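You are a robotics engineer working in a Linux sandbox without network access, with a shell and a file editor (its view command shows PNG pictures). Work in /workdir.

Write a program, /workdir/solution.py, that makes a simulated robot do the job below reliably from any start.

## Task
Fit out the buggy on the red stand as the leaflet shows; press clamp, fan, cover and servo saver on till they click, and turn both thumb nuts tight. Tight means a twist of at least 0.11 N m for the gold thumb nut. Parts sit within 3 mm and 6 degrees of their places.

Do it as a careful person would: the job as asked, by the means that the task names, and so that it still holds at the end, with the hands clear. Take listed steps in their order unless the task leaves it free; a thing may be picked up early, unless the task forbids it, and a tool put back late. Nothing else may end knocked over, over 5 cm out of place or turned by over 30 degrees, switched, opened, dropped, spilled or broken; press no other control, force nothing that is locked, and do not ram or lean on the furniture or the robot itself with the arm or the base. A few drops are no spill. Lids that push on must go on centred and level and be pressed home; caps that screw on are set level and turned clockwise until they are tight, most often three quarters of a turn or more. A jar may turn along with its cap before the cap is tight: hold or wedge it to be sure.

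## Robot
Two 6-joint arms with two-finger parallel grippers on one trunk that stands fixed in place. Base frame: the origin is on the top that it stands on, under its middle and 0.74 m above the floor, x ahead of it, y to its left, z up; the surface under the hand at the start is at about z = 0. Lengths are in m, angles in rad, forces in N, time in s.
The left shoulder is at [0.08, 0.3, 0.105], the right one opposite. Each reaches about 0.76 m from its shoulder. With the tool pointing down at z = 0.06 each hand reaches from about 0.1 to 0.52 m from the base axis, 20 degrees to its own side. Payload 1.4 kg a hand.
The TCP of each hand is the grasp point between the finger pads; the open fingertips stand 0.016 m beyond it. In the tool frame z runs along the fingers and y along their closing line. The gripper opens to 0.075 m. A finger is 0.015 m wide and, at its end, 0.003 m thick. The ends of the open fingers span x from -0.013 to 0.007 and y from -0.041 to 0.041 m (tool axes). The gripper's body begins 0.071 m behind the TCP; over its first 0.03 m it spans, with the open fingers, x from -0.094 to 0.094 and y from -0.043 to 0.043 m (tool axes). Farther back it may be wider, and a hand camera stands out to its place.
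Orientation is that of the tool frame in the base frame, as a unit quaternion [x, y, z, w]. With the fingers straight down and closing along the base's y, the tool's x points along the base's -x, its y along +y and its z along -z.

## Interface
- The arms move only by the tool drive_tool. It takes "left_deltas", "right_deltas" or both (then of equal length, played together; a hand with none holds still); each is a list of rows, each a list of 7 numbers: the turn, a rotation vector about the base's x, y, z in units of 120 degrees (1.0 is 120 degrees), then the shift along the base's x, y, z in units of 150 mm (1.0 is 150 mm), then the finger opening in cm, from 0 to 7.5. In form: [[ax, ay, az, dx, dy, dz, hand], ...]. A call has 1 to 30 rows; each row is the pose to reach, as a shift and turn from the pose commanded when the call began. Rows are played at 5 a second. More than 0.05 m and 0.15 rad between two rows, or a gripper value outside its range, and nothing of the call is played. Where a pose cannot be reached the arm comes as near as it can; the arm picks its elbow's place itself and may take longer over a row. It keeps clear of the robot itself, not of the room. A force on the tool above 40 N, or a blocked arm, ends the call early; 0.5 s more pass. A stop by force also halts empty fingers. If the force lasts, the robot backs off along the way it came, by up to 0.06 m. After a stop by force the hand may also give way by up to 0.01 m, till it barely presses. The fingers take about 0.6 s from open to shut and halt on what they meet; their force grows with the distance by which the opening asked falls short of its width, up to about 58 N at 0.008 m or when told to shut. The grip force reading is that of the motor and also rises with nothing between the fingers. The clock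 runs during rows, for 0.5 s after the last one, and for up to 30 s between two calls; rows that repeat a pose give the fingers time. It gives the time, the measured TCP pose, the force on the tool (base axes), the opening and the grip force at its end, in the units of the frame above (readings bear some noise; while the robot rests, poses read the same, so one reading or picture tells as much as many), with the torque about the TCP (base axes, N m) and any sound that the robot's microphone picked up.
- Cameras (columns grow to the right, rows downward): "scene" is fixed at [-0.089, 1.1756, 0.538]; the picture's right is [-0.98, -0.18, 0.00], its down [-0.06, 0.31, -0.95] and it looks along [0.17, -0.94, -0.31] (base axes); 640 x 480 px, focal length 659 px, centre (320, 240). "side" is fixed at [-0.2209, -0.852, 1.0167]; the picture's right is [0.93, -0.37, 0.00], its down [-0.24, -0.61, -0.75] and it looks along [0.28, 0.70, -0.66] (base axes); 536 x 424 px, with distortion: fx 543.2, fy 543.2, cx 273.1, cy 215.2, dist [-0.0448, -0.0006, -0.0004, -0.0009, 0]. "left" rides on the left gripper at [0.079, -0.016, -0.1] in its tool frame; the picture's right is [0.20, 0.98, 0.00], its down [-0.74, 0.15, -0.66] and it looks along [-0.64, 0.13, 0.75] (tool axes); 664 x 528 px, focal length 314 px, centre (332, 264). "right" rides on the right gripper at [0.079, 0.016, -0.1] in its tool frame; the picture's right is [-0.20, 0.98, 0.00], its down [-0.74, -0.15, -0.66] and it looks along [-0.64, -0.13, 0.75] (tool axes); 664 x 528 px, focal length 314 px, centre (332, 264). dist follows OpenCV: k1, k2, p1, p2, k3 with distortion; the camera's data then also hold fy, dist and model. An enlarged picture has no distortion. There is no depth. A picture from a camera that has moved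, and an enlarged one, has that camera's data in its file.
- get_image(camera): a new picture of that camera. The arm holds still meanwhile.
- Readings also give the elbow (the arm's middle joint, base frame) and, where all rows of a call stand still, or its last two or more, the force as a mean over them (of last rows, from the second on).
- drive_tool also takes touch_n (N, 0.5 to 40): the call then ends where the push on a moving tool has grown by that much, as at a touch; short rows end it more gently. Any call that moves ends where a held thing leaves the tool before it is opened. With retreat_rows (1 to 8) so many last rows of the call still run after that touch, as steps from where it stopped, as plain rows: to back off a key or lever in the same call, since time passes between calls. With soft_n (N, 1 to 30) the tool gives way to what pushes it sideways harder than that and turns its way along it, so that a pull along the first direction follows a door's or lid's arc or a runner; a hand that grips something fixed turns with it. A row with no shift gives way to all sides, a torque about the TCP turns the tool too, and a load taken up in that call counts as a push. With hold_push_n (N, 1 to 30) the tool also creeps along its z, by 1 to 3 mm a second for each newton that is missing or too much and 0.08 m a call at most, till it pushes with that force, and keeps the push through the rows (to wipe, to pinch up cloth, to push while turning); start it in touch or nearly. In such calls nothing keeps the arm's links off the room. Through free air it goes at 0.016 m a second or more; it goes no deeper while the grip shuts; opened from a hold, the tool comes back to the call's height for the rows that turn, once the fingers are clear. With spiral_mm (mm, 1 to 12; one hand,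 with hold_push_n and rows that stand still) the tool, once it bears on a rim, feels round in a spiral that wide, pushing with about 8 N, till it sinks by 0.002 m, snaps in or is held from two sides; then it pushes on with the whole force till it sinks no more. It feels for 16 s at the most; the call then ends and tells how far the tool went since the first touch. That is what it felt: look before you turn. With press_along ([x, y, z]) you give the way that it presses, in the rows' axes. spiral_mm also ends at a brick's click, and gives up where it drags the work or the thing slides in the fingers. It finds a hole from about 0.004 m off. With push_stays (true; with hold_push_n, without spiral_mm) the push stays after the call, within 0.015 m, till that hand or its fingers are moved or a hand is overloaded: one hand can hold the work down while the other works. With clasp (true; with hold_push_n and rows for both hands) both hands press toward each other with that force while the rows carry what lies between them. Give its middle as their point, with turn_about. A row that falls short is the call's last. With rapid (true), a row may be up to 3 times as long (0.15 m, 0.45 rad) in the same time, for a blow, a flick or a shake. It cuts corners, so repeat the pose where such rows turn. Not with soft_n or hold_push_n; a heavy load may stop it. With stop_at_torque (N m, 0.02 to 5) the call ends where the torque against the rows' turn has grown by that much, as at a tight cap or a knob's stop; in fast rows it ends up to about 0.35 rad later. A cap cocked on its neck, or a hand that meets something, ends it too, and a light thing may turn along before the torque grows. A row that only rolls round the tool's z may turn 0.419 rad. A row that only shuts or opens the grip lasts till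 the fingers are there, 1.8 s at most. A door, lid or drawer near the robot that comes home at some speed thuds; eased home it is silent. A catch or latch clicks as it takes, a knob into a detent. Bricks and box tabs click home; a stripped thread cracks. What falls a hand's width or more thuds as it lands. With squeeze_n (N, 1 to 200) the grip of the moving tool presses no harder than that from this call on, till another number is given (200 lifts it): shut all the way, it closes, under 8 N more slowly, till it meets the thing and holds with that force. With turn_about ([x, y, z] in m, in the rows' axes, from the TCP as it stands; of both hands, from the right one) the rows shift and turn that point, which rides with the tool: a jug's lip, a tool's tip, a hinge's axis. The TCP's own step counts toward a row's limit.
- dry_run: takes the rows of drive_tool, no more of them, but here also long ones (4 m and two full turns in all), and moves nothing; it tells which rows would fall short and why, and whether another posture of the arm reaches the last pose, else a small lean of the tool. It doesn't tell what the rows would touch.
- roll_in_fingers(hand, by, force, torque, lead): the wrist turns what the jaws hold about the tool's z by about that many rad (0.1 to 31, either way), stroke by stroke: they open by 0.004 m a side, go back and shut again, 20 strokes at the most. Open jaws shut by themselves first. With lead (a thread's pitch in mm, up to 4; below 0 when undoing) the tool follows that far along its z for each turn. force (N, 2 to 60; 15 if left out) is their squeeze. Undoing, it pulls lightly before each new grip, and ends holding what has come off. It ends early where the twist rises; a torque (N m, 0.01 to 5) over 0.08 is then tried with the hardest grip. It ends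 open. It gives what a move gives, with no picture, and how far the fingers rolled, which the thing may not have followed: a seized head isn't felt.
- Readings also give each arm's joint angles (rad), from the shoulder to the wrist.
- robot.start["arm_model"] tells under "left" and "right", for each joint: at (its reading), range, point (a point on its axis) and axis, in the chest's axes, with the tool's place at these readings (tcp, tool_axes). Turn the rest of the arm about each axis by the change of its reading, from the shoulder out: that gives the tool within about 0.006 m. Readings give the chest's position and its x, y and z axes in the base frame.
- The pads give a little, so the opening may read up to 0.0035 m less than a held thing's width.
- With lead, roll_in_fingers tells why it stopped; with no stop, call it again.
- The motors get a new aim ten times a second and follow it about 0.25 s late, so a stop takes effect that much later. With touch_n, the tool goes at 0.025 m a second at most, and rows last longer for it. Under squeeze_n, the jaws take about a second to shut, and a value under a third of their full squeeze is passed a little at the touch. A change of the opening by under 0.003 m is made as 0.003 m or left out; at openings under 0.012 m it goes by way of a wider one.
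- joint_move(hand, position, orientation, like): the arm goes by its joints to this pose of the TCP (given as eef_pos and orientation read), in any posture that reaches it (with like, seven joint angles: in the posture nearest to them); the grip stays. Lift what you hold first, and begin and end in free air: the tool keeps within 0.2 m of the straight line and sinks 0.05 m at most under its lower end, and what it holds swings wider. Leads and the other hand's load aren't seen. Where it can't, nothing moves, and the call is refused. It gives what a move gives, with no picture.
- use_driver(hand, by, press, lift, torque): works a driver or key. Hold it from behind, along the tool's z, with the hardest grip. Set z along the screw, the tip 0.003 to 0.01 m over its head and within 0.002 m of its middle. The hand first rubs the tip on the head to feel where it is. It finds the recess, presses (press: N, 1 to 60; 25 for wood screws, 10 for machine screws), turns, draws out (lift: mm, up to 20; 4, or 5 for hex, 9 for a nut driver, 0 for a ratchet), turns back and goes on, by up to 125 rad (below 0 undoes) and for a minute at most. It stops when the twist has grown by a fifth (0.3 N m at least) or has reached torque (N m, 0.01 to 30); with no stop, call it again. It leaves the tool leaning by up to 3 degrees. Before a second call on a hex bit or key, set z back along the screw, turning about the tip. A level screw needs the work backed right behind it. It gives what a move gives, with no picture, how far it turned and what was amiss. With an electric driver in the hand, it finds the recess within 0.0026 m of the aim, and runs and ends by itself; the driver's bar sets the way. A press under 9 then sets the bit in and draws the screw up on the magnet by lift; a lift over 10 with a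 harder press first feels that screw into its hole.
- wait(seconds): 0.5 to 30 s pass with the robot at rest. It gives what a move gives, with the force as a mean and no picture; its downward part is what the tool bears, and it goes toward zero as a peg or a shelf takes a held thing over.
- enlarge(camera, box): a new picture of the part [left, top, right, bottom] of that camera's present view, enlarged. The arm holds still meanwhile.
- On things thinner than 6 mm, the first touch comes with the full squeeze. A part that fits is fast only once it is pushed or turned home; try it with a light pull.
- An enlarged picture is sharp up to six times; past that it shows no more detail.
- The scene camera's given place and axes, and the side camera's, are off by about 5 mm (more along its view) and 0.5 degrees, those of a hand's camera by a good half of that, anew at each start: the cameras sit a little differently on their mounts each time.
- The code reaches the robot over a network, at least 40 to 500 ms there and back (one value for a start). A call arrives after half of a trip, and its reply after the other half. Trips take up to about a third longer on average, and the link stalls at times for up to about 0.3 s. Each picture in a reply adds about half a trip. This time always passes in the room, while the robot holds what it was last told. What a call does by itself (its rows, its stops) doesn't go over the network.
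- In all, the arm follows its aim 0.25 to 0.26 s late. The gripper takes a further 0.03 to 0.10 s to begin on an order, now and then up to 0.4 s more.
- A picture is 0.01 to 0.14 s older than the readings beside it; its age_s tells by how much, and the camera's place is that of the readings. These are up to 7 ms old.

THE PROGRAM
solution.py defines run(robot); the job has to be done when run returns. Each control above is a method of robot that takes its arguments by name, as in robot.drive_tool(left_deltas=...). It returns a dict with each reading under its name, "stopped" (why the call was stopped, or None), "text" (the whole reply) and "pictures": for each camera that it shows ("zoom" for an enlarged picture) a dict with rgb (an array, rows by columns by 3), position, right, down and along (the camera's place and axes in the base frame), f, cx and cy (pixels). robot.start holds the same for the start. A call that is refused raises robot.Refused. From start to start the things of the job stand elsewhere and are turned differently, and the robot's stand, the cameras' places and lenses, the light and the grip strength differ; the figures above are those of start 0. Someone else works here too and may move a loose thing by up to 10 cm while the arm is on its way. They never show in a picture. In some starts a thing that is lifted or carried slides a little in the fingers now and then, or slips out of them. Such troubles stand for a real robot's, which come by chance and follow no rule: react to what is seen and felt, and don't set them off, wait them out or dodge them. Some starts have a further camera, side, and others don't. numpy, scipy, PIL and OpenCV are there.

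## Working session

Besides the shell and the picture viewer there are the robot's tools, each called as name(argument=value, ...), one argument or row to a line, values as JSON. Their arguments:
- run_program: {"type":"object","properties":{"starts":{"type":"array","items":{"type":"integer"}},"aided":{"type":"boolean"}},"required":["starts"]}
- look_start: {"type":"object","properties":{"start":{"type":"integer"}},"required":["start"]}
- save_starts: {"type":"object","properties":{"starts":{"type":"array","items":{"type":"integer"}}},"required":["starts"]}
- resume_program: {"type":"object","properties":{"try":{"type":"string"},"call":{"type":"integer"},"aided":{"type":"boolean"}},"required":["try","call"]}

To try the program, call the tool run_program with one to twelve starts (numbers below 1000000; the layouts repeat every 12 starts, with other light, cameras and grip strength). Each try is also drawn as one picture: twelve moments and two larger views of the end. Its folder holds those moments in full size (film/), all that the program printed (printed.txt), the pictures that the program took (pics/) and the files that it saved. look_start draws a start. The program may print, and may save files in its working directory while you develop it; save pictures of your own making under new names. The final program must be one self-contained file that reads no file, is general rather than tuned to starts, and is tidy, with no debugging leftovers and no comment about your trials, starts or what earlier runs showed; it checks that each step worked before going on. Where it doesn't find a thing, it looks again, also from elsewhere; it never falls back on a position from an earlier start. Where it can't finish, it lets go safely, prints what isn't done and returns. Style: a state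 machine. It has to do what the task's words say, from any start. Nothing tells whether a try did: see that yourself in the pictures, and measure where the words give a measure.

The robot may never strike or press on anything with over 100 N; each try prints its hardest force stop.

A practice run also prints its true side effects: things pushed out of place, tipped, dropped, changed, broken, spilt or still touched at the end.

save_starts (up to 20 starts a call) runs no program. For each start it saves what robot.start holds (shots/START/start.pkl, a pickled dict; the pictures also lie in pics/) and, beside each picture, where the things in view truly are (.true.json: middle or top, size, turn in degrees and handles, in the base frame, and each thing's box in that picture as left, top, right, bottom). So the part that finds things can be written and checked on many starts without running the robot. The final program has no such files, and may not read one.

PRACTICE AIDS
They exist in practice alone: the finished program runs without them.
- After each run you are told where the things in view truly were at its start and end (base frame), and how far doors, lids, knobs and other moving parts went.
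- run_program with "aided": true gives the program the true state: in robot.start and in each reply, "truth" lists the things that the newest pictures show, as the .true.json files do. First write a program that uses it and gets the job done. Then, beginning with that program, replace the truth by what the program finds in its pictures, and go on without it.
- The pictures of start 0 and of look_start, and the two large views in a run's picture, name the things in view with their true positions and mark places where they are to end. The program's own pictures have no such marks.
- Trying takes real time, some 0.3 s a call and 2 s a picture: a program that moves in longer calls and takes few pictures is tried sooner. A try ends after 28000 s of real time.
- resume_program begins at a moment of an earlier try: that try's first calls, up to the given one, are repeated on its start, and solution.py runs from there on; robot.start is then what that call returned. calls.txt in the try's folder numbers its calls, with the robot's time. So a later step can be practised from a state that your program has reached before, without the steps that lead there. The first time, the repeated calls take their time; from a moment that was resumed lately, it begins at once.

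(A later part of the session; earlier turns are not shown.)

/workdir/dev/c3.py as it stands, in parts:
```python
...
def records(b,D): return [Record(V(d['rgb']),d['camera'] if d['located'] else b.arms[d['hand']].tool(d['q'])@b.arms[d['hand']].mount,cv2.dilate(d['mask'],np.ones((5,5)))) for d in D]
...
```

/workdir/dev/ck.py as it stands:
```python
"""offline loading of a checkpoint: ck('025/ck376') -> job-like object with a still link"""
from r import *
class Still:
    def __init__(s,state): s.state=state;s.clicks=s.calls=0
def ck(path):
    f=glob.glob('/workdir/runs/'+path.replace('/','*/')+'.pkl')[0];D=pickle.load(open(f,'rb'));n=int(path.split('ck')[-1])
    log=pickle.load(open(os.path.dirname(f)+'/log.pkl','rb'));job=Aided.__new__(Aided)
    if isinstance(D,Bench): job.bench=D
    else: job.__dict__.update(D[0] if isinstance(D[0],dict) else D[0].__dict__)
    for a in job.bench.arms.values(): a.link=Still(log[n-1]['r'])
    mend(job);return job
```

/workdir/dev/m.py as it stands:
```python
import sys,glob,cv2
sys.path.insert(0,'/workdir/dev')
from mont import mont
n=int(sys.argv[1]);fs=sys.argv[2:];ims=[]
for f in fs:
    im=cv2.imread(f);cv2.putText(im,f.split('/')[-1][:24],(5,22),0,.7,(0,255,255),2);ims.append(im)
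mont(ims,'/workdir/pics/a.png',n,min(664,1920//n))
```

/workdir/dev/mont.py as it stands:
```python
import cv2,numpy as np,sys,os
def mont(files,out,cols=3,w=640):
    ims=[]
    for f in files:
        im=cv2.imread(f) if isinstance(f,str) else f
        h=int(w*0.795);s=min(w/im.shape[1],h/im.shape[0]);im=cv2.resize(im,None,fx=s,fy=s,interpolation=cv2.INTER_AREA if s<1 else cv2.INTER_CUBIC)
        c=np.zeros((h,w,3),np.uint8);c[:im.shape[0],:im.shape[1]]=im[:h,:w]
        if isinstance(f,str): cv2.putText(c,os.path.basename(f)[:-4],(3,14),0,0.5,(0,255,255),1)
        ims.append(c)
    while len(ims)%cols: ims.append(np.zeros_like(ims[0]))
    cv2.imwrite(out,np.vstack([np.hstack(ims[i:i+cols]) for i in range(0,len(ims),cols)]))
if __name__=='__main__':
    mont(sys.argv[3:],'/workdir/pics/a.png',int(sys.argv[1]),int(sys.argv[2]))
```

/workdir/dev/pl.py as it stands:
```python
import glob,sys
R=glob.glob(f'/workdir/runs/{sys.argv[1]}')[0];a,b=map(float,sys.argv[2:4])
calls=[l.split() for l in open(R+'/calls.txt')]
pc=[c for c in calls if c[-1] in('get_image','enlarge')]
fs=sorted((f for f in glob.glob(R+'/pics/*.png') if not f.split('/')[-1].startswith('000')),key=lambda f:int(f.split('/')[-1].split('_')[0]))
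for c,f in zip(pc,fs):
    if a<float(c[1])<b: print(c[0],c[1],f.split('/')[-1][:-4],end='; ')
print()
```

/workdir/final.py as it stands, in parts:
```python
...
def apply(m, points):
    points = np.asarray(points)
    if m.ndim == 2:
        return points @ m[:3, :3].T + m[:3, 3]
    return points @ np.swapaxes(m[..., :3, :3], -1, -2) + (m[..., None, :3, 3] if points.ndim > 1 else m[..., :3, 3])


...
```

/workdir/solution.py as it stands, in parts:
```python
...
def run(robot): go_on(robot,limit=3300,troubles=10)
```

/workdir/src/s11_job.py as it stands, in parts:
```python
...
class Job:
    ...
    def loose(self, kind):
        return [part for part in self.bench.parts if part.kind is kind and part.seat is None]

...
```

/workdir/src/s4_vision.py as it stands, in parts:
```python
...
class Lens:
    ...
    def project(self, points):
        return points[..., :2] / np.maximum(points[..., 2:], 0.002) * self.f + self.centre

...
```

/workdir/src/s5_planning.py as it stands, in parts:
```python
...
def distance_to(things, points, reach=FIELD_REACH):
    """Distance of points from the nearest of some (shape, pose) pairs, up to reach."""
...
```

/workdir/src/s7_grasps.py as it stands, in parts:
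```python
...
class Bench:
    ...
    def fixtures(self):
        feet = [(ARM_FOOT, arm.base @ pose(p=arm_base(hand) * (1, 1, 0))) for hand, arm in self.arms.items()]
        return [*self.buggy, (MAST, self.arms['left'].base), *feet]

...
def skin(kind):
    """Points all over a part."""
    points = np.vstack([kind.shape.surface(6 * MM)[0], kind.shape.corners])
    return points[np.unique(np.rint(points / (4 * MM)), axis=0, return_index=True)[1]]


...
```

View /workdir/pics/a.png

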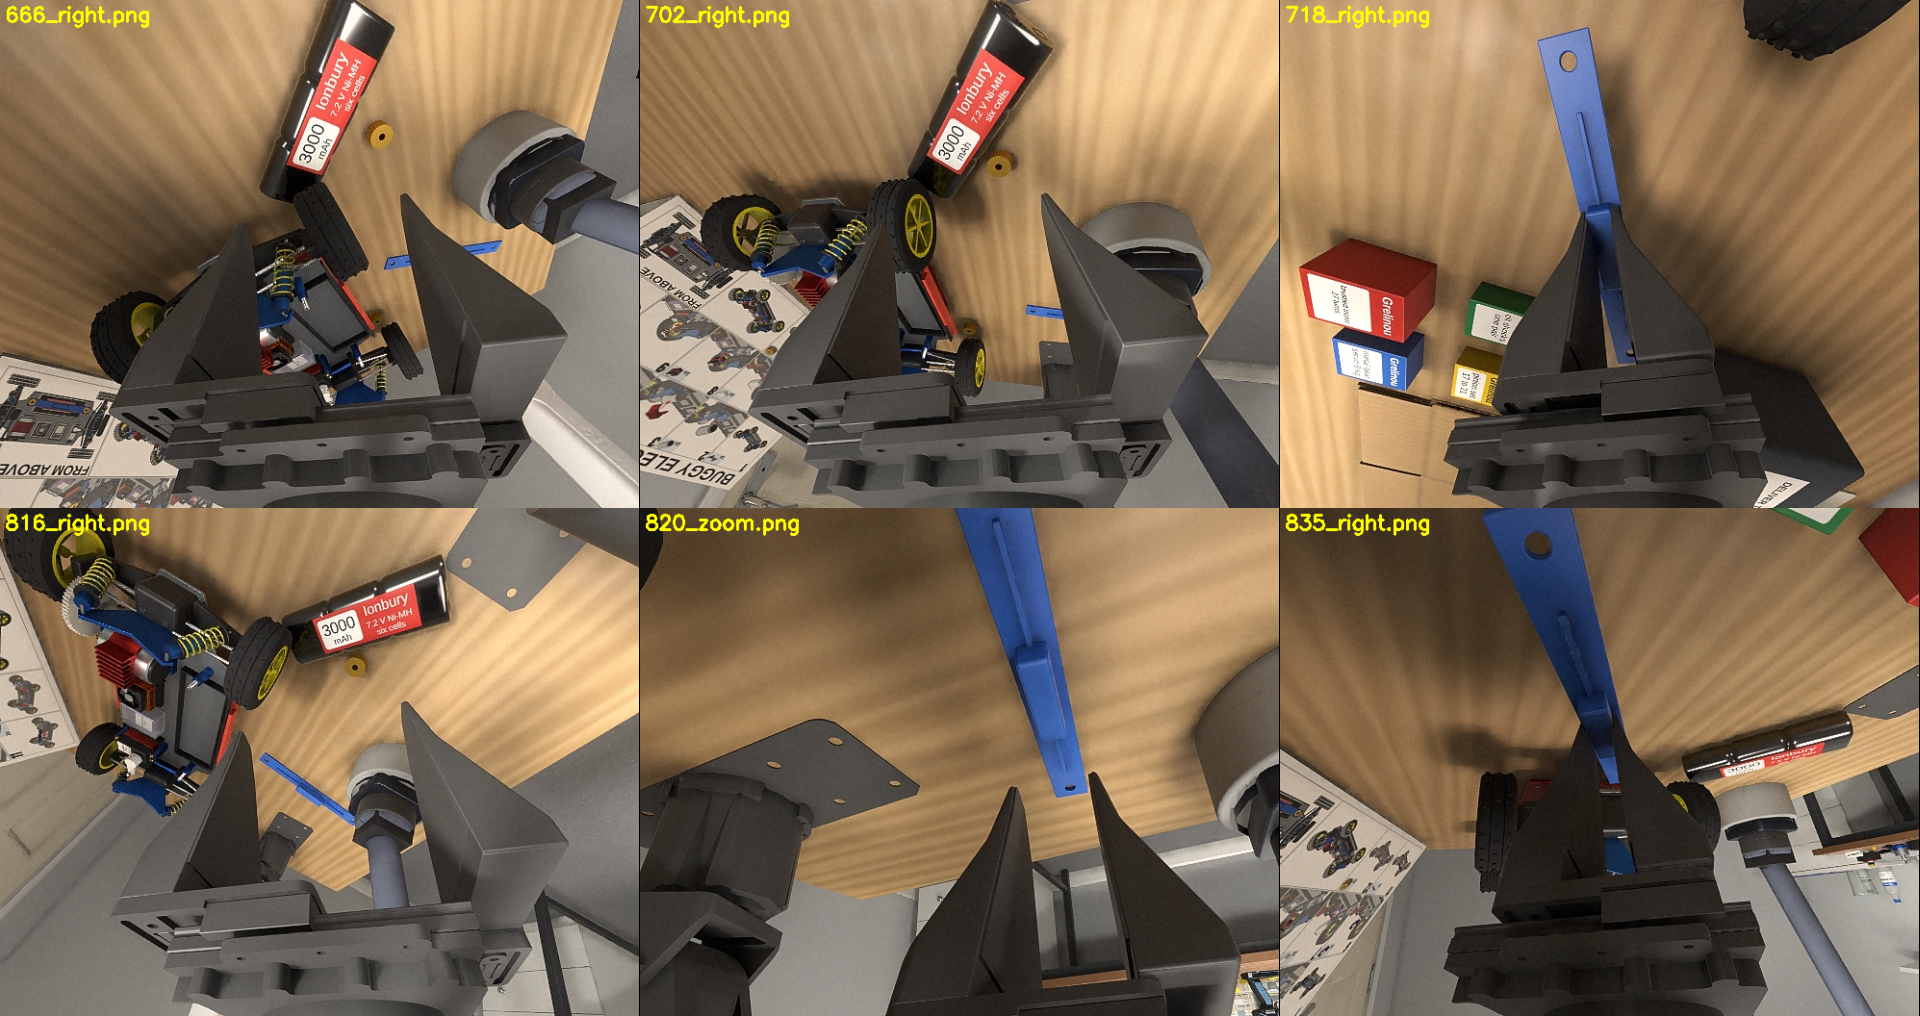

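```bash
cd /workdir && cat src/s6_arm.py
```

```text
from s5_planning import *  # DEV

# ----------------------------------------------------------------------------------------------------------------------
# An arm: its true kinematics, learnt from pictures of the buggy, its motion and its camera
# ----------------------------------------------------------------------------------------------------------------------
OPEN = 0.075
LINK_WEIGHTS = ((1, 12.2, (0, 0, 0.132)), (2, 8.3, (-0.054, 0, 0.122)), (3, 4.5, (0, 0, 0.055)), (4, 3.4, (0, 0, 0)),
                (5, 5.4, (0.005, 0, 0.07)))
JOINT_LAG = np.array([0.004, 0.014, 0.007, 0.007, 0.010, 0.005])
JOINT_STIFFNESS = np.array([80, 80, 80, 10, 10, 10])
JOINT_LEVERS = np.array([0.35, 0.35, 0.3, 0.25, 0.18, 0.06])
JOINT_PLAY = np.array([0.002, 0.002, 0.002, 0.003, 0.003, 0.004])
ERROR_SPREAD = np.r_[0.025, 0.025, 0.01, 0.006, 0.008, 0.02,        # the arm's foot: shift and turn
                     0.001, 0.012, 0.012, 0.06, 0.06, 0.06,         # the joints' zeros
                     0.001, 0.002, 0.003, 0.008, 0.008, 0.005,      # the joints' give, rad per N m
                     0.0015, 0.0015, 0.0015, 0.005, 0.005, 0.001]   # the hand on the wrist: shift and turn


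class Trouble(Exception):
    """A step did not go as it should."""


class Stopped(Trouble):
    """The robot has ended a move early."""


class Link:
    """The connection to the robot, with its latest readings."""

    def __init__(self, robot):
        self.robot, self.state, self.clicks, self.calls = robot, robot.start, 0, 0

    def tell(self, news):
        print(f'{self.state["clock"]:5.0f} s: {news}')

    def call(self, name, **arguments):
        self.calls += 1
        try:
            reply = getattr(self.robot, name)(**arguments)
        except self.robot.Refused as refusal:
            raise Trouble(f'{name} was refused: {refusal}') from None
        self.clicks += any(sound in str(reply.get('heard')) for sound in ('click', 'snap'))
        if 'left_eef_pos' in reply:
            self.state = reply
        return reply


def camera_of(picture):
    return pose(squared_up(np.array([picture[k] for k in ('right', 'down', 'along')]).T), picture['position'])


def gravity_torques(frames):
    moment, weight, torques = 0, 0, []
    for k, mass, centre in reversed(LINK_WEIGHTS):
        moment, weight = moment + mass * apply(frames[k], centre), weight + mass
        lever, axis = moment - weight * frames[k][..., :3, 3], frames[k][..., :3, JOINT_AXES[k]]
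        torques.append(lever[..., 0] * axis[..., 1] - lever[..., 1] * axis[..., 0])
    return np.stack([0 * torques[0]] + torques[::-1], -1)


class Sight:
    """Pictures taken from one posture, and where the camera then stood."""

    def __init__(self, arm, views, q):
        self.arm, self.views, self.q, self.gap = arm, views, q, arm.gap
        self.camera = arm.tool(q) @ arm.mount

    @property
    def tool(self):
        return self.camera @ inv(self.arm.mount)

    @property
    def hand(self):
        return hand_shape(round(self.gap / MM)), inv(self.arm.mount)

    def seen(self, things):
        """(shape, pose) pairs as the camera has them, and the hand."""
        return [(shape, inv(self.camera) @ where) for shape, where in things] + [self.hand]


class Arm:
    def __init__(self, link, hand):
        self.link, self.hand = link, hand
        self.stated_mount = inv(forward(hand, self.q)) @ camera_of(link.state['pictures'][hand])
        self.commanded, self.grip, self.load, self.held = self.q, OPEN, None, None
        self.sag, self.push = np.zeros(6), np.zeros(6)
        self.unlearn()
        self.take_heart()

    def unlearn(self):
        self.origin, self.errors, self.mount = np.eye(4), np.zeros(len(ERROR_SPREAD)), camera_mount(self.hand)
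        self.covariance, self.fixes = np.diag(ERROR_SPREAD ** 2), []

    def take_heart(self):
        """Forgets the poses in which something has gone wrong, and keeps no farther off the robot's body than usual."""
        self.failures, self.shyness = [], 0.005

    def reading(self, name):
        return np.array(self.link.state[f'{self.hand}_{name}'], float)

    @property
    def q(self):
        """The joint readings, refined by the finer reading of the tool's place."""
        a, s = self.reading('joint angles'), -SIDE[self.hand]
        q = np.array([s * a[0], a[1], a[3], a[4], s * (a[5] - np.pi / 2), s * a[6]])
        slopes = jacobian(self.hand, q)[:3]
        miss = self.reading('eef_pos') - forward(self.hand, q)[:3, 3]
        return q + slopes.T @ np.linalg.solve(slopes @ slopes.T + 0.02 * np.eye(3), miss)

    @property
    def gap(self):
        return float(self.reading('opening'))

    @property
    def base(self):
        return self.origin @ nudge(self.errors[:6])

    # Kinematics

    def bend(self, q, errors):
        """How far the true joint angles lie from their readings."""
        return errors[6:12] + errors[12:18] * gravity_torques(link_frames(self.hand, q + errors[6:12]))

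    def frames(self, q, errors=None):
        errors = self.errors if errors is None else errors
        base = self.origin @ nudge(errors[:6])
        frames = [base @ frame for frame in link_frames(self.hand, q + self.bend(q, errors))]
        return frames[:-1] + [frames[-1] @ nudge(errors[18:])]

    def tool(self, q=None):
        return self.frames(self.q if q is None else q)[-1]

    def solve(self, tools):
        """The joint readings at which the tool truly has these poses, and their distance from the limits."""
        true, margin = inverse(self.hand, inv(self.base) @ tools @ inv(nudge(self.errors[18:])))
        q = true - self.errors[6:12]
        for _ in range(2):
            q = true - self.bend(q, self.errors)
        return q, np.minimum(margin, np.minimum(q - LOWER, UPPER - q).min(-1))

    def misses(self, q, buggy, errors):
        """By what step the buggy, seen at these poses in the camera, lies off the world's origin."""
        return step_of(self.frames(q, errors)[-1] @ self.mount @ buggy)

    def slopes(self, q, buggy):
        here = self.misses(q, buggy, self.errors)
        steps = np.eye(len(self.errors)) * 1e-5
        return here, np.stack([(self.misses(q, buggy, self.errors + step) - here) / 1e-5 for step in steps], -1)

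    @staticmethod
    def scatter(slopes):
        """The covariance that the play in the joints leaves."""
        play = slopes[..., 6:12] * JOINT_PLAY
        return play @ np.swapaxes(play, -1, -2) + np.diag(np.square([0.0003] * 3 + [0.001] * 3))

    def doubt(self, sight):
        """The covariance of the world's pose in a sight."""
        slopes = self.slopes(sight.q, inv(sight.camera))[1]
        return slopes @ self.covariance @ slopes.T + self.scatter(slopes)

    def learn(self, q, fit):
        """Adds one sighting of the buggy and fits the arm's errors to all of them."""
        self.fixes.append((q, fit.where, fit.information))
        postures, seen, information = map(np.array, zip(*self.fixes))
        for _ in range(3):
            miss, slopes = self.slopes(postures, seen)
            weight = np.linalg.solve(np.eye(6) + information @ self.scatter(slopes), information)
            if len(self.fixes) > 4:
                weight /= 1 + np.einsum('ni,nij,nj->n', miss, weight, miss)[:, None, None] / 40
            weighted = np.swapaxes(slopes, 1, 2) @ weight
            self.covariance = np.linalg.inv((weighted @ slopes).sum(0) + np.diag(ERROR_SPREAD ** -2.0))
            self.errors -= self.covariance @ (np.einsum('nij,nj->i', weighted, miss) + self.errors / ERROR_SPREAD ** 2)

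    # Motion

    def rows(self, commands, grip=None, **options):
        """Plays joint commands, one to a row."""
        self.grip = self.grip if grip is None else grip
        commands = np.clip(commands, LOWER, UPPER)
        for first in range(0, len(commands), 30):
            start, tools = forward(self.hand, self.commanded), forward(self.hand, commands[first:first + 30])
            turns = turn_of(tools[:, :3, :3] @ start[:3, :3].T) / (120 * DEG)
            shifts = (tools[:, :3, 3] - start[:3, 3]) / 0.15
            rows = np.c_[turns, shifts, np.full(len(tools), np.clip(self.grip, 0, OPEN) * 100)]
            reply = self.link.call('drive_tool', **{f'{self.hand}_deltas': rows.tolist()}, **options)
            self.commanded = commands[first + len(tools) - 1]
            if reply['stopped'] or 'out of reach' in reply['text']:
                self.shyness += 0.004 * ("robot's body" in reply['text'])
                self.relax()
                raise Stopped(f'the {self.hand} arm stopped: {reply["stopped"] or "a pose was out of reach"}')

    def relax(self):
        """Commands the posture that the arm is in, which takes all force off it."""
        self.commanded, self.push = self.q, np.zeros(6)
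        tool = forward(self.hand, self.commanded)
        self.link.call('joint_move', hand=self.hand, position=tool[:3, 3].tolist(),
                       orientation=Rotation.from_matrix(tool[:3, :3]).as_quat().tolist(),
                       like=self.reading('joint angles').tolist())

    def play(self, commands, grip=None, **options):
        """Plays commands with as many rows between them as a row's limits ask for."""
        rows = [self.commanded]
        for q in np.clip(commands, LOWER, UPPER):
            for count in itertools.count(1):
                way = np.linspace(rows[-1], q, count + 1)
                tools = forward(self.hand, way)
                distance, angle = apart(tools[:-1], tools[1:])
                if distance.max() < 0.045 and angle.max() < 0.14:
                    break
            rows += list(way[1:])
        self.rows(rows[1:], grip, **options)

    def follow(self, way, grip=None, push=0, **options):
        """Moves through postures, leading each joint by as much as its friction makes it trail."""
        lead, commands = np.clip(self.commanded - self.q - self.offset(self.q) - self.push, -JOINT_LAG, JOINT_LAG), []
        for a, b in zip([self.q, *way], way):
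            lead = np.clip(lead + 4 * (b - a), -JOINT_LAG, JOINT_LAG)
            commands.append(b + 0.9 * lead + self.offset(b))
        pushes, self.push = np.linspace(self.push, push + np.zeros(6), len(way) + 1)[1:], push + np.zeros(6)
        self.play(commands + pushes, grip, **options)

    def glide(self, tools, step=0.012, grip=None, force=None, point=None):
        """Moves the tool on straight lines through some poses, by `step` a row, and builds up a force at a point."""
        way = []
        for a, b in zip([self.tool(), *tools], tools):
            distance, angle = apart(a, b)
            way += list(between(a, b, np.linspace(0, 1, int(max(distance, 0.15 * angle) / step) + 2)[1:]))
        way = self.solve(np.array(way))[0]
        self.follow(way, grip, 0 if force is None else self.bearing(way[-1], force, point))

    def settle(self, tool, tolerance, tries=3):
        """Works the joints through their friction till the tool has a pose; its height may be twice as far off.

        After so many tries it goes on only while the tool is far off.
        """
        goal = self.solve(tool)[0]
        for allowed in [tolerance] * tries + [tolerance + 0.0012] * 3:
            q, here = self.q, self.tool()
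            if norm((here - tool)[:3, 3] * (1, 1, 0.5)) < allowed and apart(here, tool)[1] < 15 * allowed:
                return
            sign, off = np.sign(goal - q), np.abs(goal - q) * JOINT_LEVERS > 0.0003
            first = np.where(off, q + self.offset(q) + 0.6 * sign * JOINT_LAG, self.commanded)
            last = np.where(off, goal + self.offset(q) + 0.85 * sign * JOINT_LAG, self.commanded)
            self.play(np.linspace(first, last, 3))
            moved = (self.q - q) * sign > 0.001
            self.sag = self.sag + off * np.where(moved, 0.4 * (goal - self.q), 0.0015 * sign)

    def bearing(self, q, force, point=None):
        """How far the joints' commands have to lie beyond a posture for the tool to bear on a point with a force."""
        lever = np.zeros(3) if point is None else point - self.tool(q)[:3, 3]
        return np.r_[force, np.cross(lever, force)] @ jacobian(self.hand, q + self.errors[6:12]) / JOINT_STIFFNESS

    def offset(self, q):
        """What is added to a command to bear the load, and for the sag that has been found in this posture."""
        return self.sag + (self.bearing(q, Z * self.load.kind.weight) if self.load else 0)

    def set_grip(self, gap, squeeze=200):
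        self.rows([self.commanded] * 2, gap, squeeze_n=squeeze)

    # Pictures

    def picture(self, box=None):
        if box is None:
            return self.link.call('get_image', camera=self.hand)['pictures'][self.hand]
        return self.link.call('enlarge', camera=self.hand, box=[float(v) for v in box])['pictures']['zoom']

    def look(self, boxes=(None,)):
        pictures = [self.picture(box) for box in boxes]
        q = inverse(self.hand, camera_of(pictures[0]) @ inv(self.stated_mount))[0]
        return Sight(self, [View(picture) for picture in pictures], q)


LENS = np.array([332, 264, 313.8])


def box_round(points, least=2.0, most=5.0):
    """The box of a hand camera's picture that shows points given in the camera's frame, enlarged within bounds."""
    pixels = points[:, :2] / np.maximum(points[:, 2:], 0.02) * LENS[2] + LENS[:2]
    low, high = pixels.min(0), pixels.max(0)
    half = LENS[:2] / np.clip((2 * LENS[:2] / (high - low + 1)).min(), least, most)
    middle = np.clip((low + high) / 2, half, 2 * LENS[:2] - half)
    return [*(middle - half), *(middle + half)]


def cameras_facing(target, distances, elevations, azimuths, pixel=(332, 115)):
    """Camera poses, in every spin, that show the target at a given pixel."""
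    distance, elevation, azimuth, spin = [
        a.ravel() for a in np.meshgrid(distances, elevations, azimuths, np.arange(24) * 15 * DEG)]
    ray = unit(np.r_[pixel - LENS[:2], LENS[2]])
    to_axis = turn(unit(np.cross(ray, Z)) * np.arccos(ray[2]))
    aim = rot(2, azimuth) @ rot(1, -np.pi / 2 - elevation)
    return pose(aim @ rot(2, spin) @ to_axis, target - distance[:, None] * aim[:, :, 2])
```

```bash
cd /workdir/dev && cat > z7.py <<'E'
from ck import *
import json
j=ck('047_start88/ck834');b=j.bench;a=b.arms['right'];r=j.finder.records[-1]
pack=j.loose(PACK)[0]
print([ (n,len(j.finder.records)) for n in 'a'],pack.middle*1000)
im=cv2.imread('/workdir/runs/047_start88/pics/'+sys.argv[1]+'.png');im=cv2.resize(im,None,fx=2,fy=2)
for shape,w in b.fixtures()[1:]+[pack.thing]:
    for c in shape.solids[:1]:
        px=r.project(apply(inv(r.camera)@w,c))
        for p in px:
            if np.abs(p).max()<3000: cv2.circle(im,tuple(np.rint(p*2).astype(int)),3,(0,0,255),-1)
print(distance_to(b.fixtures()[1:],apply(pack.where,skin(PACK))).min())
cv2.imwrite('/workdir/pics/a.png',im[:600,400:])
E
python pl.py 047_start88 1750 1790; python - <<'E'
calls=[l.split() for l in open('/workdir/runs/047_start88/calls.txt')]
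pc=[c for c in calls if c[-1] in('get_image','enlarge')]
print([c for c in pc if 828<int(c[0].rstrip(':'))<856])
E
```

```text
783 1767.3 846_zoom; 795 1789.6 858_right; 
[['832', '1894.3', 's', 'get_image'], ['833', '1895.0', 's', 'enlarge'], ['836', '1922.6', 's', 'enlarge'], ['847', '1943.4', 's', 'enlarge'], ['850', '1953.0', 's', 'enlarge'], ['852', '1955.8', 's', 'get_image'], ['853', '1956.5', 's', 'enlarge']]
```

```bash
cd /workdir/dev && python pl.py 047_start88 1890 1960 && python z7.py $(python pl.py 047_start88 1894 1894.5 | awk '{print $3}' | tr -d ';')
```

```text
832 1894.3 896_right; 833 1895.0 897_zoom; 836 1922.6 900_zoom; 847 1943.4 912_zoom; 850 1953.0 915_zoom; 852 1955.8 917_right; 853 1956.5 918_zoom; 
[('a', 1)] [-140.4178 -186.1896   12.075 ]
0.00025510258274152875
```

View /workdir/pics/a.png

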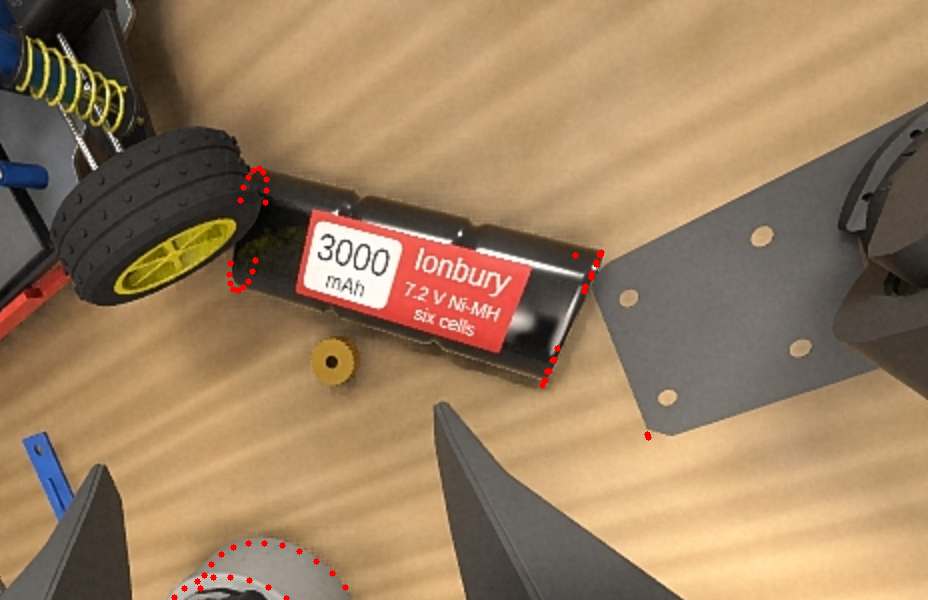

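```bash
cd /workdir && sed -n 1,110p src/s5_planning.py; grep -n "bench.buggy\|BUGGY" src/s*.py | grep -v "^src/s3" | cut -c1-150; cat src/devtruth.py
```

```text
from s3_models import *  # DEV
from s4_vision import *  # DEV

# ----------------------------------------------------------------------------------------------------------------------
# Room for the arms
# ----------------------------------------------------------------------------------------------------------------------
def distance_to(things, points, reach=FIELD_REACH):
    """Distance of points from the nearest of some (shape, pose) pairs, up to reach."""
    columns = np.ascontiguousarray(points.reshape(-1, 3).T)
    distance = np.full(columns.shape[1], reach)
    places, lows, highs = map(np.array, zip(*[(where, shape.low, shape.high) for shape, where in things]))
    middles = np.einsum('kij,kj->ki', places[:, :3, :3], lows + highs) / 2 + places[:, :3, 3]
    halves = np.einsum('kij,kj->ki', np.abs(places[:, :3, :3]), highs - lows) / 2 + reach
    for k in np.nonzero(((middles + halves > columns.min(1)) & (middles - halves < columns.max(1))).all(1))[0]:
        near = np.nonzero((np.abs(columns - middles[k, :, None]) < halves[k, :, None]).all(0))[0]
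        if len(near):
            local = places[k, :3, :3].T @ (columns.take(near, 1) - places[k, :3, 3:])
            distance[near] = np.minimum(distance[near], things[k][0].distance(local))
    return distance.reshape(points.shape[:-1])


def placed(frames, spheres):
    """Spheres given in a frame, for each of a stack of such frames."""
    centres = apply(frames, spheres[:, :3])
    return np.concatenate([centres, np.broadcast_to(spheres[:, 3:], centres.shape[:-1] + (1,))], -1)


def sphere_gap(a, b):
    """The least gap between many spheres and some others, for each of a stack; gaps over 0.1 are not told apart."""
    a = np.ascontiguousarray(np.swapaxes(a, -1, -2), np.float32)
    if b.ndim == 2:
        stack = (*range(a.ndim - 2), -1)
        outside = np.maximum(a[..., :3, :].min(stack) - b[:, :3], b[:, :3] - a[..., :3, :].max(stack))
        b = b[norm(np.maximum(outside, 0)) < 0.2]
    b = np.float32(b)
    squares = -2 * b[..., :3] @ a[..., :3, :] + (a[..., :3, :] ** 2).sum(-2, keepdims=True) + norm(b[..., :3])[..., None] ** 2
    return ((np.sqrt(np.abs(squares)) - b[..., 3:]).min(-2, initial=1) - a[..., 3, :]).min(-1)


def finger_cloud(gap, points=FINGER_POINTS):
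    one = points + Y * gap / 2
    return np.vstack([one, one * (1, -1, 1)])


@functools.lru_cache(maxsize=40)
def finger_spheres(gap):
    rows = [((0, 2, 12), (0, 6, -14), 9), ((-14, 4, -2), (-24, 6, -14), 9), ((-4, 10, -28), (-34, 10, -28), 15),
            ((-6, 14, -54), (-80, 14, -60), 20)]
    one = np.vstack([beads(*row) for row in rows]) + (0, gap / 2, 0, 0)
    return np.vstack([one, one * (1, -1, 1, 1)])


def arm_spheres(hand, frames, gap):
    """Spheres round the links, the palm and the fingers."""
    links = [placed(frames[k], spheres) for k, spheres in LINK_SPHERES]
    return links + [placed(frames[6], palm_spheres(hand)), placed(frames[6], finger_spheres(gap))]


def own_room(hand, q, gap):
    """How far a posture is from those that the robot refuses, as it keeps well off its own body."""
    frames = link_frames(hand, q)
    upper, _, wrist, _, palm, _ = arm_spheres(hand, frames, 0)
    fingers = placed(frames[6], np.pad(finger_cloud(gap, FINGER_EDGES), ((0, 0), (0, 1))))
    spheres = np.concatenate([wrist - (0, 0, 0, 0.011), palm - (0, 0, 0, 0.005), fingers + (0, 0, 0, 0.001)], -2)
    return np.minimum((distance_to(KEEP_OUT, spheres[..., :3]) - spheres[..., 3]).min(-1),
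                      sphere_gap(spheres, np.concatenate([upper, placed(frames[0], SHOULDER)], -2)))


class Space:
    """Tells how much room an arm has in given postures, with its fingers and what they hold."""

    def __init__(self, arm, things, other, gap, load=None):
        self.arm, self.things, self.other, self.gap, self.outline = arm, things, other, gap, FINGER_POINTS
        self.load = None if load is None else np.c_[load, np.zeros(len(load))]

    def room(self, spheres):
        distance = distance_to(self.things, spheres[..., :3])
        distance[distance > 0.99 * FIELD_REACH] = 1
        return (np.minimum(distance, spheres[..., 2]) - spheres[..., 3]).min(-1)

    def body(self, q, frames=None):
        """Room round the arm up to the palm; the links are known less well and count as thicker."""
        frames = frames or self.arm.frames(q)
        upper, fore, wrist, neck, palm, fingers = arm_spheres(self.arm.hand, frames, self.gap)
        ahead = ((frames[4] - frames[0])[..., :3, 3] * frames[0][..., :3, 0]).sum(-1)
        links, outer = np.concatenate([fore, wrist, neck], -2), np.concatenate([palm, fingers], -2)
        gaps = [self.room(palm), self.room(links) - 0.006, self.room(upper[..., 2:, :]) - 0.006,
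                1.5 * (own_room(self.arm.hand, q, self.gap) - self.arm.shyness), sphere_gap(outer, upper),
                sphere_gap(outer, fore) - 0.004, sphere_gap(np.concatenate([upper, links, outer], -2), self.other) - 0.02,
                ahead - 0.03]
        return np.min(gaps, 0)

    def fingers(self, tools, gap=None, things=None):
        """Room round the fingers themselves, the table left aside."""
        cloud = finger_cloud(self.gap if gap is None else gap, self.outline)
        return distance_to(self.things if things is None else things, apply(tools, cloud), 0.02).min(-1)

    def all(self, q):
        """Room for travelling."""
        frames = self.arm.frames(q)
        room = np.minimum(self.body(q, frames), self.room(placed(frames[6], finger_spheres(self.gap))) + 0.003)
        if self.load is not None:
            load = placed(frames[6], self.load)
            links = np.concatenate([placed(frames[k], spheres) for k, spheres in LINK_SPHERES[:2]], -2)
            room = np.min([room, self.room(load), sphere_gap(load, self.other) - 0.01, sphere_gap(load, links)], 0)
        return room

    def clear_way(self, a, b, ends, margin):
        """Whether the straight way between two postures is free; near the ends of the trip less room will do."""
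        q = np.linspace(a, b, int(joint_span(b - a) / 0.012) + 2)
src/s10_finder.py:98:    points, normals, colours = BUGGY.surface(10 * MM)
src/s10_finder.py:100:    shown = (normals[:, 2] > 0.7) & (BUGGY.cast(eye, unit(points - eye).T)[0] * (norm(points - eye) - 0.001) < 1)
src/s10_finder.py:139:    return (np.abs(points[..., :2]) < BUGGY.high[:2] + 0.02).all(-1)
src/s10_finder.py:173:        self.cells = cells[(norm(cells) < KIT_RANGE) & (BUGGY.distance(cells.T) > 0.005)]
src/s11_job.py:52:        bench.table, bench.buggy = Table(np.eye(4)), []
src/s11_job.py:58:        bench.table, bench.buggy = Table(inv(buggy)), [(BUGGY, np.eye(4))]
src/s11_job.py:65:        bench.table.account_for(BUGGY, np.eye(4), 0.02)
src/s8_sighting.py:33:        axis = unit(apply(guess, BUGGY.middle))
src/s8_sighting.py:34:        shifts = [best_shift(view, BUGGY, pose(turn(axis * k * 2.5 * DEG)) @ guess, others, 60) for k in range(-4, 5)]
src/s8_sighting.py:37:        starts = [best_shift(view, BUGGY, guess, others, 24)[0], guess]
src/s8_sighting.py:40:        fit = Fit(sight.views, BUGGY, guess, arm.doubt(sight) * 9, others, (0.025 * finest, 0.014 * finest, 6, 3.5), start)
"""truth from aided runs, for the development log only"""
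from s7_grasps import *
import devlog
KEY={'silver':MOTOR,'clamp':CLAMP,'orange':CONTROLLER,'fan':FAN,'purple':RECEIVER,'clear':COVER,'banded':SERVO,'saver':SAVER,'pack':PACK,'strap':STRAP,'gold':NUT}
MID={MOTOR:(4.6,0,18),CLAMP:(0,0,17),CONTROLLER:(0,0,11.5),FAN:(0,0,5.5),RECEIVER:(0,0,8),COVER:(0,0,9.5),SERVO:(0,0,21),SAVER:(0,8.5,6),PACK:(0,0,12),STRAP:(0,0,7),NUT:(0,0,6)}
def kind_of(t): return next((v for n,v in KEY.items() if n in t['name']),None) if 'size' in t else None
def versus(part,where):
    """believed middle minus true middle, in the chassis' frame"""
    L=devlog.LINK
    if not L or not getattr(L,'truth',None): return
    m=apply(where,np.array(MID[part.kind])*MM);O=inv(L.chassis)
    c=[(apply(O,t['centre']),t) for t in L.truth if kind_of(t) is part.kind]
    if c:
        p,t=min(c,key=lambda x:norm(x[0]-m));yaw=t['yaw']+(0 if part.kind is MOTOR else 90)-yaw_of(L.chassis)/DEG
        note('   truth',part.kind.name,'at',p*1000,'yaw',wrap(yaw,360.),'tilt',t.get('tilt'),'| error',(m-p)*1000,wrap(yaw_of(where)/DEG-yaw,360/part.kind.turns))
def nut_truth(arc):
    L=devlog.LINK
    if not L or not getattr(L,'truth',None): return ''
    c=[(apply(inv(L.chassis),t['centre']),t) for t in L.truth if kind_of(t) is NUT]
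    if not c: return ''
    p,t=min(c,key=lambda x:norm(x[0]-arc[0][:3,3]));return f"truth {(p*1000).round()} yaw {t['yaw']} tilt {t.get('tilt')}"
def judge(part,score,fit):
    """a candidate against all the truth seen so far"""
    L=devlog.LINK
    if not L or not getattr(L,'seen',None): return note('   cand',part.kind.name,score,fit.score,fit.points)
    from x import true_parts
    T=[w for k,w in true_parts(list(L.seen.values()),L.start) if k is part.kind];s='FALSE'
    for w in T:
        d=apply(part.where,part.kind.shape.middle)-apply(w,part.kind.shape.middle);a=min(apart(part.where@v,w)[1] for v in part.kind.alike)/DEG
        if norm(d)<.02: s=('TRUE' if a<12 or part.kind is NUT else 'TURNED')+' '+devlog.fmt(d[:2]*1000)+' %.0f'%a
    note('   cand',part.kind.name.replace(' ','_'),score,fit.score,fit.points,s)
```

```bash
cd /workdir && python - <<'E'
import glob,subprocess
R='/workdir/runs/047_start90'
calls=[l.split() for l in open(R+'/calls.txt')]
pc=[c for c in calls if c[-1] in('get_image','enlarge')]
fs=sorted((f for f in glob.glob(R+'/pics/*.png') if not f.split('/')[-1].startswith('000')),key=lambda f:int(f.split('/')[-1].split('_')[0]))
m={int(c[0].rstrip(':')):f for c,f in zip(pc,fs)}
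subprocess.run(['python','dev/m.py','3']+[m[k] for k in (657,716,748,785,793,796)])
E
```

```text
(no output)
```

View /workdir/pics/a.png

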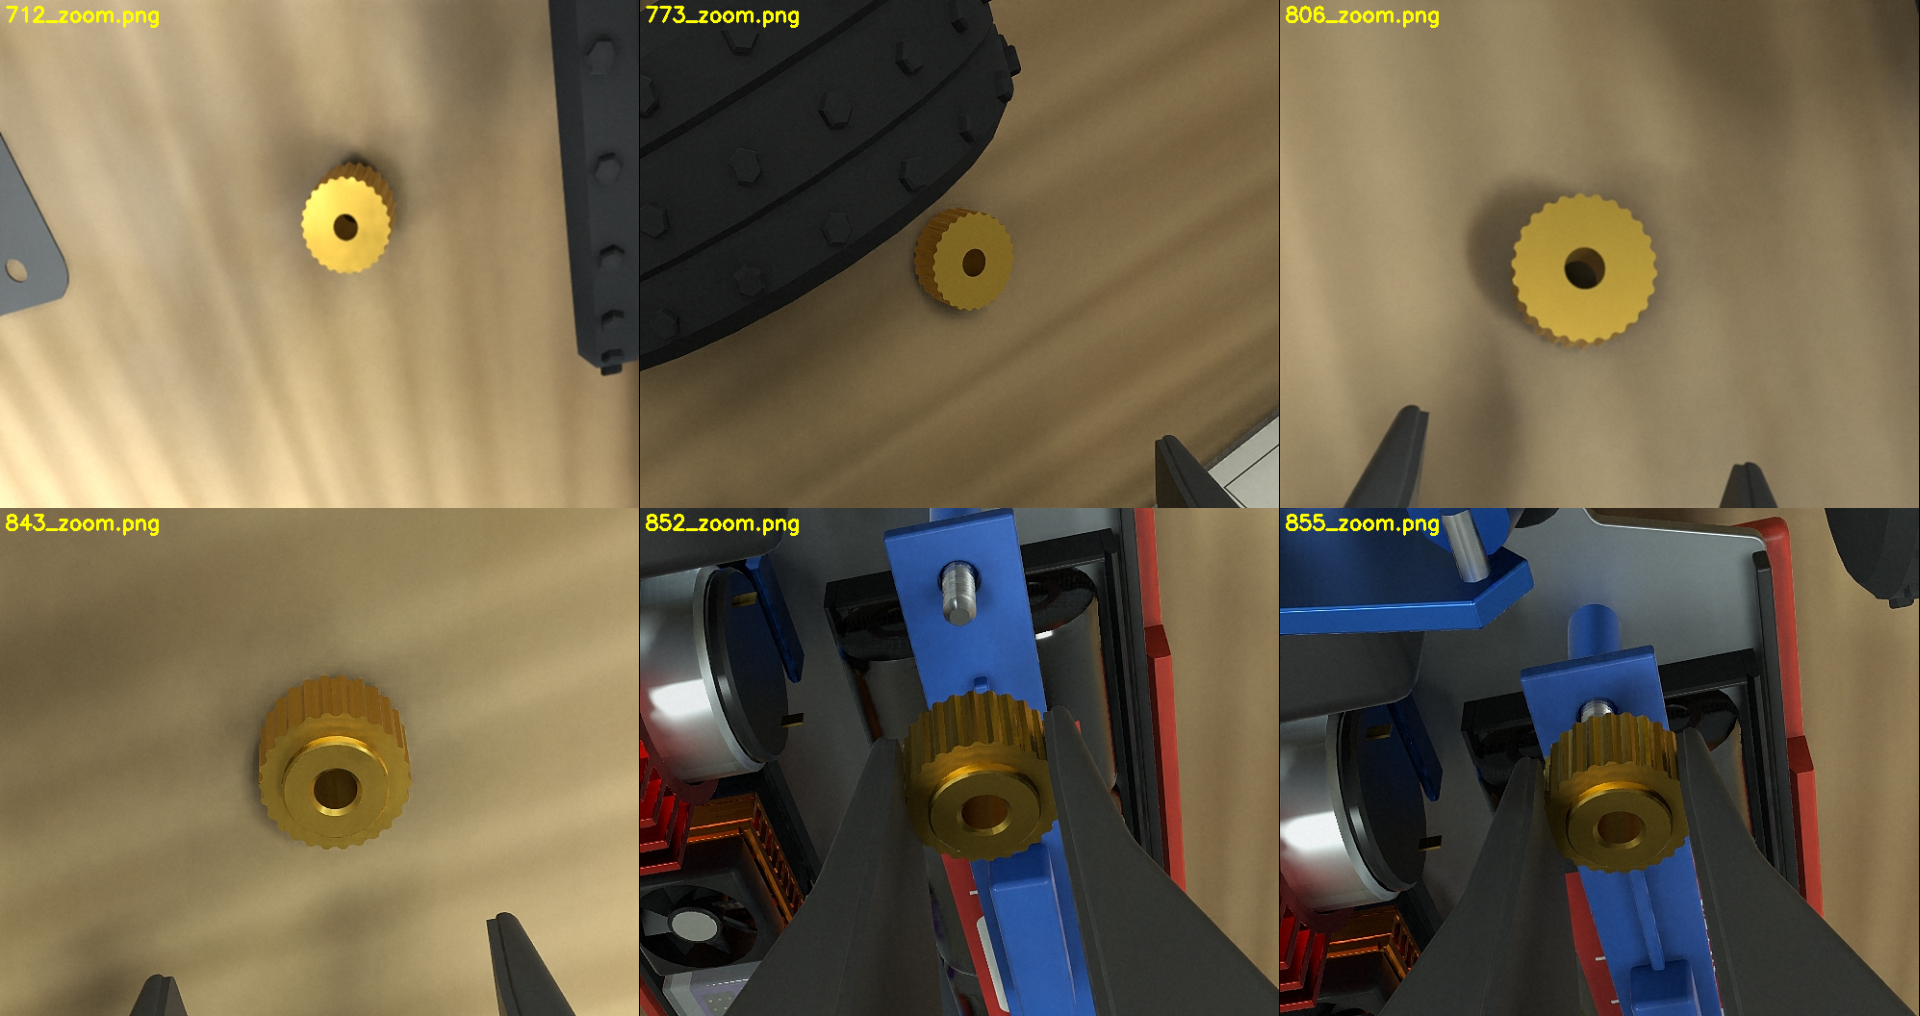

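```bash
cd /workdir && grep -h "cand cover" runs/04[0127]*/out.txt | awk '{print $1,$5,$6,$7,$8,$NF}' | grep -v FALSE | awk '{a[$1]=a[$1] " | " $2 " " $3 " " $6} END{for(k in a) print k, a[k]}' | grep "1[78][0-9]\( \|$\)" | head -12; sed -n 1,75p src/s4_vision.py; cat dev/z4.py | head -40
```

```text
141  | 0.88 0.43 5 | 0.87 0.42 180 | 0.85 0.37 180 | 0.85 0.33 90 | 0.83 0.33 90 | 0.82 0.26 4 | 0.81 0.21 90 | 0.8 0.34 120 | 0.8 0.34 120 | 0.79 0.28 90 | 0.77 0.11 96 | 0.76 0.11 100 | 0.75 0.11 102 | 0.75 0.11 93
144  | 0.92 0.52 180 | 0.9 0.52 6 | 0.88 0.48 7 | 0.88 0.4 113 | 0.87 0.4 113 | 0.87 0.4 113 | 0.85 0.28 120 | 0.81 0.24 94 | 0.79 0.3 90 | 0.77 0.23 93 | 0.76 0.25 93 | 0.76 0.25 93 | 0.73 0.29 101 | 0.72 0.3 102 | 0.72 0.52 6
147  | 0.68 0.88 0 | 0.66 0.17 101 | 0.65 0.09 94 | 0.65 0.4 120 | 0.6 0.37 90 | 0.6 0.43 90 | 0.6 0.4 120 | 0.58 0.04 99 | 0.58 0.09 180 | 0.58 0.88 180 | 0.58 0.88 0 | 0.57 0.12 180 | 0.57 0.3 90
149  | 0.81 0.24 90 | 0.8 0.92 0 | 0.79 0.92 0 | 0.79 0.92 180 | 0.79 0.38 90 | 0.78 0.92 180 | 0.78 0.92 0 | 0.78 0.92 180 | 0.73 0.35 120 | 0.71 0.16 103 | 0.69 0.15 38 | 0.69 0.25 98 | 0.68 0.38 120
152  | 0.81 0.49 90 | 0.79 0.48 90 | 0.77 0.17 104 | 0.77 0.17 104 | 0.75 0.35 91 | 0.72 0.82 0 | 0.7 0.81 180 | 0.68 0.81 0 | 0.67 0.18 108 | 0.66 0.19 108 | 0.61 0.18 96 | 0.61 0.15 57 | 0.6 0.15 110 | 0.6 0.11 45 | 0.51 0.82 0
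163  | 0.83 0.5 90 | 0.78 0.49 90 | 0.77 0.41 90 | 0.76 0.31 118 | 0.74 0.3 118 | 0.74 0.26 91 | 0.73 0.94 180 | 0.72 0.94 0 | 0.71 0.94 0 | 0.7 0.93 180 | 0.69 0.15 103 | 0.68 0.13 101 | 0.64 0.23 90 | 0.64 0.1 32
166  | 0.84 0.54 120 | 0.81 0.54 120 | 0.8 0.45 90 | 0.76 0.45 90 | 0.76 0.9 0 | 0.75 0.53 120 | 0.75 0.36 90 | 0.74 0.89 180 | 0.73 0.9 180 | 0.72 0.46 90 | 0.69 0.16 109 | 0.65 0.15 100 | 0.63 0.37 90 | 0.62 0.1 93 | 0.7 0.9 0
168  | 0.94 0.91 90 | 0.87 0.91 90 | 0.83 0.46 91 | 0.83 0.4 96 | 0.83 0.49 91 | 0.76 0.35 120 | 0.75 0.35 120 | 0.74 0.43 99 | 0.73 0.35 120 | 0.73 0.28 6 | 0.7 0.27 180 | 0.68 0.44 89 | 0.68 0.15 101 | 0.67 0.25 180
178  | 0.94 0.92 180 | 0.93 0.92 0 | 0.88 0.62 120 | 0.86 0.61 120 | 0.85 0.91 0 | 0.83 0.47 90
181  | 0.92 0.92 0 | 0.92 0.92 180 | 0.88 0.31 120 | 0.82 0.35 90 | 0.8 0.44 90 | 0.79 0.92 180 | 0.79 0.28 90 | 0.79 0.9 0 | 0.93 0.92 0
188  | 0.87 0.88 180 | 0.86 0.88 180 | 0.85 0.89 1 | 0.82 0.3 120 | 0.78 0.27 108 | 0.74 0.48 90 | 0.73 0.2 95 | 0.73 0.33 90 | 0.72 0.3 92 | 0.72 0.31 90 | 0.71 0.23 92 | 0.7 0.22 98 | 0.7 0.26 103 | 0.8 0.86 1
372  | 0.55 0.38 90 | 0.54 0.5 1 | 0.53 0.39 90 | 0.52 0.52 180 | 0.52 0.46 120 | 0.51 0.23 90 | 0.5 0.23 90 | 0.49 0.16 97 | 0.48 0.46 119 | 0.48 0.21 180 | 0.47 0.13 99 | 0.47 0.13 98 | 0.47 0.14 101 | 0.36 0.59 1
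from s2_shapes import *  # DEV

# ----------------------------------------------------------------------------------------------------------------------
# Pictures, and the fitting of shapes to the edges in them
# ----------------------------------------------------------------------------------------------------------------------
def features(rgb):
    """Log brightness and two hue values that change little with shade."""
    rgb = np.asarray(rgb, np.float32)
    level = rgb.mean(-1) + 16
    r, g, b = rgb[..., 0], rgb[..., 1], rgb[..., 2]
    return np.stack([np.log(level), (r - g) / level, ((r + g) / 2 - b) / level], -1)


COLOUR_FEATURES = features(list(COLOURS.values()))


class Lens:
    def __init__(self, f, centre, size):
        self.f, self.centre, self.size = float(f), np.float32(centre) - 0.5, np.array(size)

    def project(self, points):
        return points[..., :2] / np.maximum(points[..., 2:], 0.002) * self.f + self.centre

    def rays(self, pixels):
        return unit(np.concatenate([(pixels - self.centre) / self.f, np.ones_like(pixels[..., :1])], -1))

    def inside(self, pixels, margin=0):
        return np.all((pixels >= margin) & (pixels <= self.size - 1 - margin), -1)

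    def pick(self, image, pixels, outside=0):
        pixels = np.int32(pixels + 0.5)
        column, row = np.clip(pixels[..., 0], 0, self.size[0] - 1), np.clip(pixels[..., 1], 0, self.size[1] - 1)
        return np.where((column == pixels[..., 0]) & (row == pixels[..., 1]), image[row, column], outside)

    def cover(self, things, spheres=()):
        """The pixels that (shape, pose) pairs and spheres take up, all given in the camera's frame."""
        mask = np.zeros(self.size[::-1], np.uint8)
        for shape, where in things:
            seen = apply(where, shape.corners)
            pixels, ends = np.int32(np.rint(self.project(seen))), np.cumsum([0] + [len(solid) for solid in shape.solids])
            for first, last in zip(ends, ends[1:]):
                if seen[first:last, 2].max() > 0.02:
                    cv2.fillConvexPoly(mask, cv2.convexHull(pixels[first:last]), 1)
        for sphere in spheres:
            if sphere[2] > max(sphere[3], 0.4 * norm(sphere[:3])):
                radius = self.f * sphere[3] * norm(sphere[:3]) / sphere[2] ** 2
                cv2.circle(mask, np.int32(self.project(sphere[:3])).tolist(), int(radius), 1, -1)
        return mask


class View(Lens):
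    """One picture, freed of distortion."""

    def __init__(self, picture):
        rgb = np.asarray(picture['rgb'], np.uint8)
        super().__init__(picture['f'], (picture['cx'], picture['cy']), rgb.shape[1::-1])
        if picture.get('dist') is not None:
            given, plain = [np.array([[self.f, 0, self.centre[0]], [0, fy, self.centre[1]], [0, 0, 1]])
                            for fy in (picture.get('fy', self.f), self.f)]
            rgb = cv2.undistort(rgb, given, np.array(picture['dist'], float), None, plain)
        self.rgb = cv2.GaussianBlur(np.float32(rgb), (0, 0), 0.8)

    def sample(self, pixels):
        grid = np.float32(pixels).reshape(len(pixels), -1, 2)
        values = cv2.remap(self.rgb, grid, None, cv2.INTER_LINEAR, borderMode=cv2.BORDER_REPLICATE)
        return values.reshape(pixels.shape[:-1] + (3,))


TONES = {  # spans of warmth (as a share of the wood's), of tint (away from green) and of log brightness over the wood's
    'wood': ((0.75, 1.25), (-0.06, 0.06), (-0.3, 0.25)), 'plate': ((-1, 0.4), (-0.1, 0.08), (-0.5, 9)),
    'black': ((-0.7, 1.5), (-0.1, 0.15), (-9, -0.25)), 'white': ((-0.4, 0.45), (-0.07, 0.07), (0.15, 9)),
    'silver': ((-0.4, 0.7), (-0.07, 0.07), (-0.2, 9)), 'clear': ((-0.1, 0.68), (-0.05, 0.05), (-0.05, 0.5)),
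    'gold': ((1.35, 99), (-0.3, -0.03), (-9, 9)), 'orange': ((2.2, 99), (-0.03, 0.42), (-9, 9)),
    'groove': ((2.2, 99), (-0.03, 0.6), (-9, 9)), 'red': ((1.5, 99), (0.35, 9), (-9, 9)),
    'band': ((1.5, 99), (0.25, 0.7), (-9, 9)), 'label': ((0.6, 99), (0.08, 0.65), (-0.5, 9)),
"""collects sights of the seated motor (true pose = seat) from run 040"""
from ck import *
import json
out=[]
for R in sorted(glob.glob('/workdir/runs/040_start*')):
    if not os.path.exists(R+'/out.txt'): continue
    T=open(R+'/out.txt').read().split('\n');n=[int(l.split()[0]) for l in T if l.endswith('CHECKPOINT choose 1')]
    if not n: continue
    n=n[0];job=ck(R.split('/')[-1]+f'/ck{n}');b=job.bench
    calls=[l.split() for l in open(R+'/calls.txt')];pc=[c for c in calls if c[-1] in('get_image','enlarge')]
    fs=sorted((f for f in glob.glob(R+'/pics/*.png') if not f.split('/')[-1].startswith('000')),key=lambda f:int(f.split('/')[-1].split('_')[0]))
    if len(fs)!=len(pc): print(R,'no pics',len(fs));continue
    two=[f for c,f in zip(pc,fs) if int(c[0])<=n][-2:];arm=b.arms[two[0].split('_')[-1][:-4]]
    P=[dict(json.load(open(f[:-4]+'.json')),rgb=cv2.imread(f)[...,::-1].copy()) for f in two]
    q=inverse(arm.hand,camera_of(P[0])@inv(arm.stated_mount))[0];s=Sight(arm,[View(p) for p in P],q);fit_buggy(b,s)
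    out.append((R[-2:],P[1],s.camera,arm.mount,s.gap))
pickle.dump(out,open('/tmp/motor.pkl','wb'));print(len(out))
```

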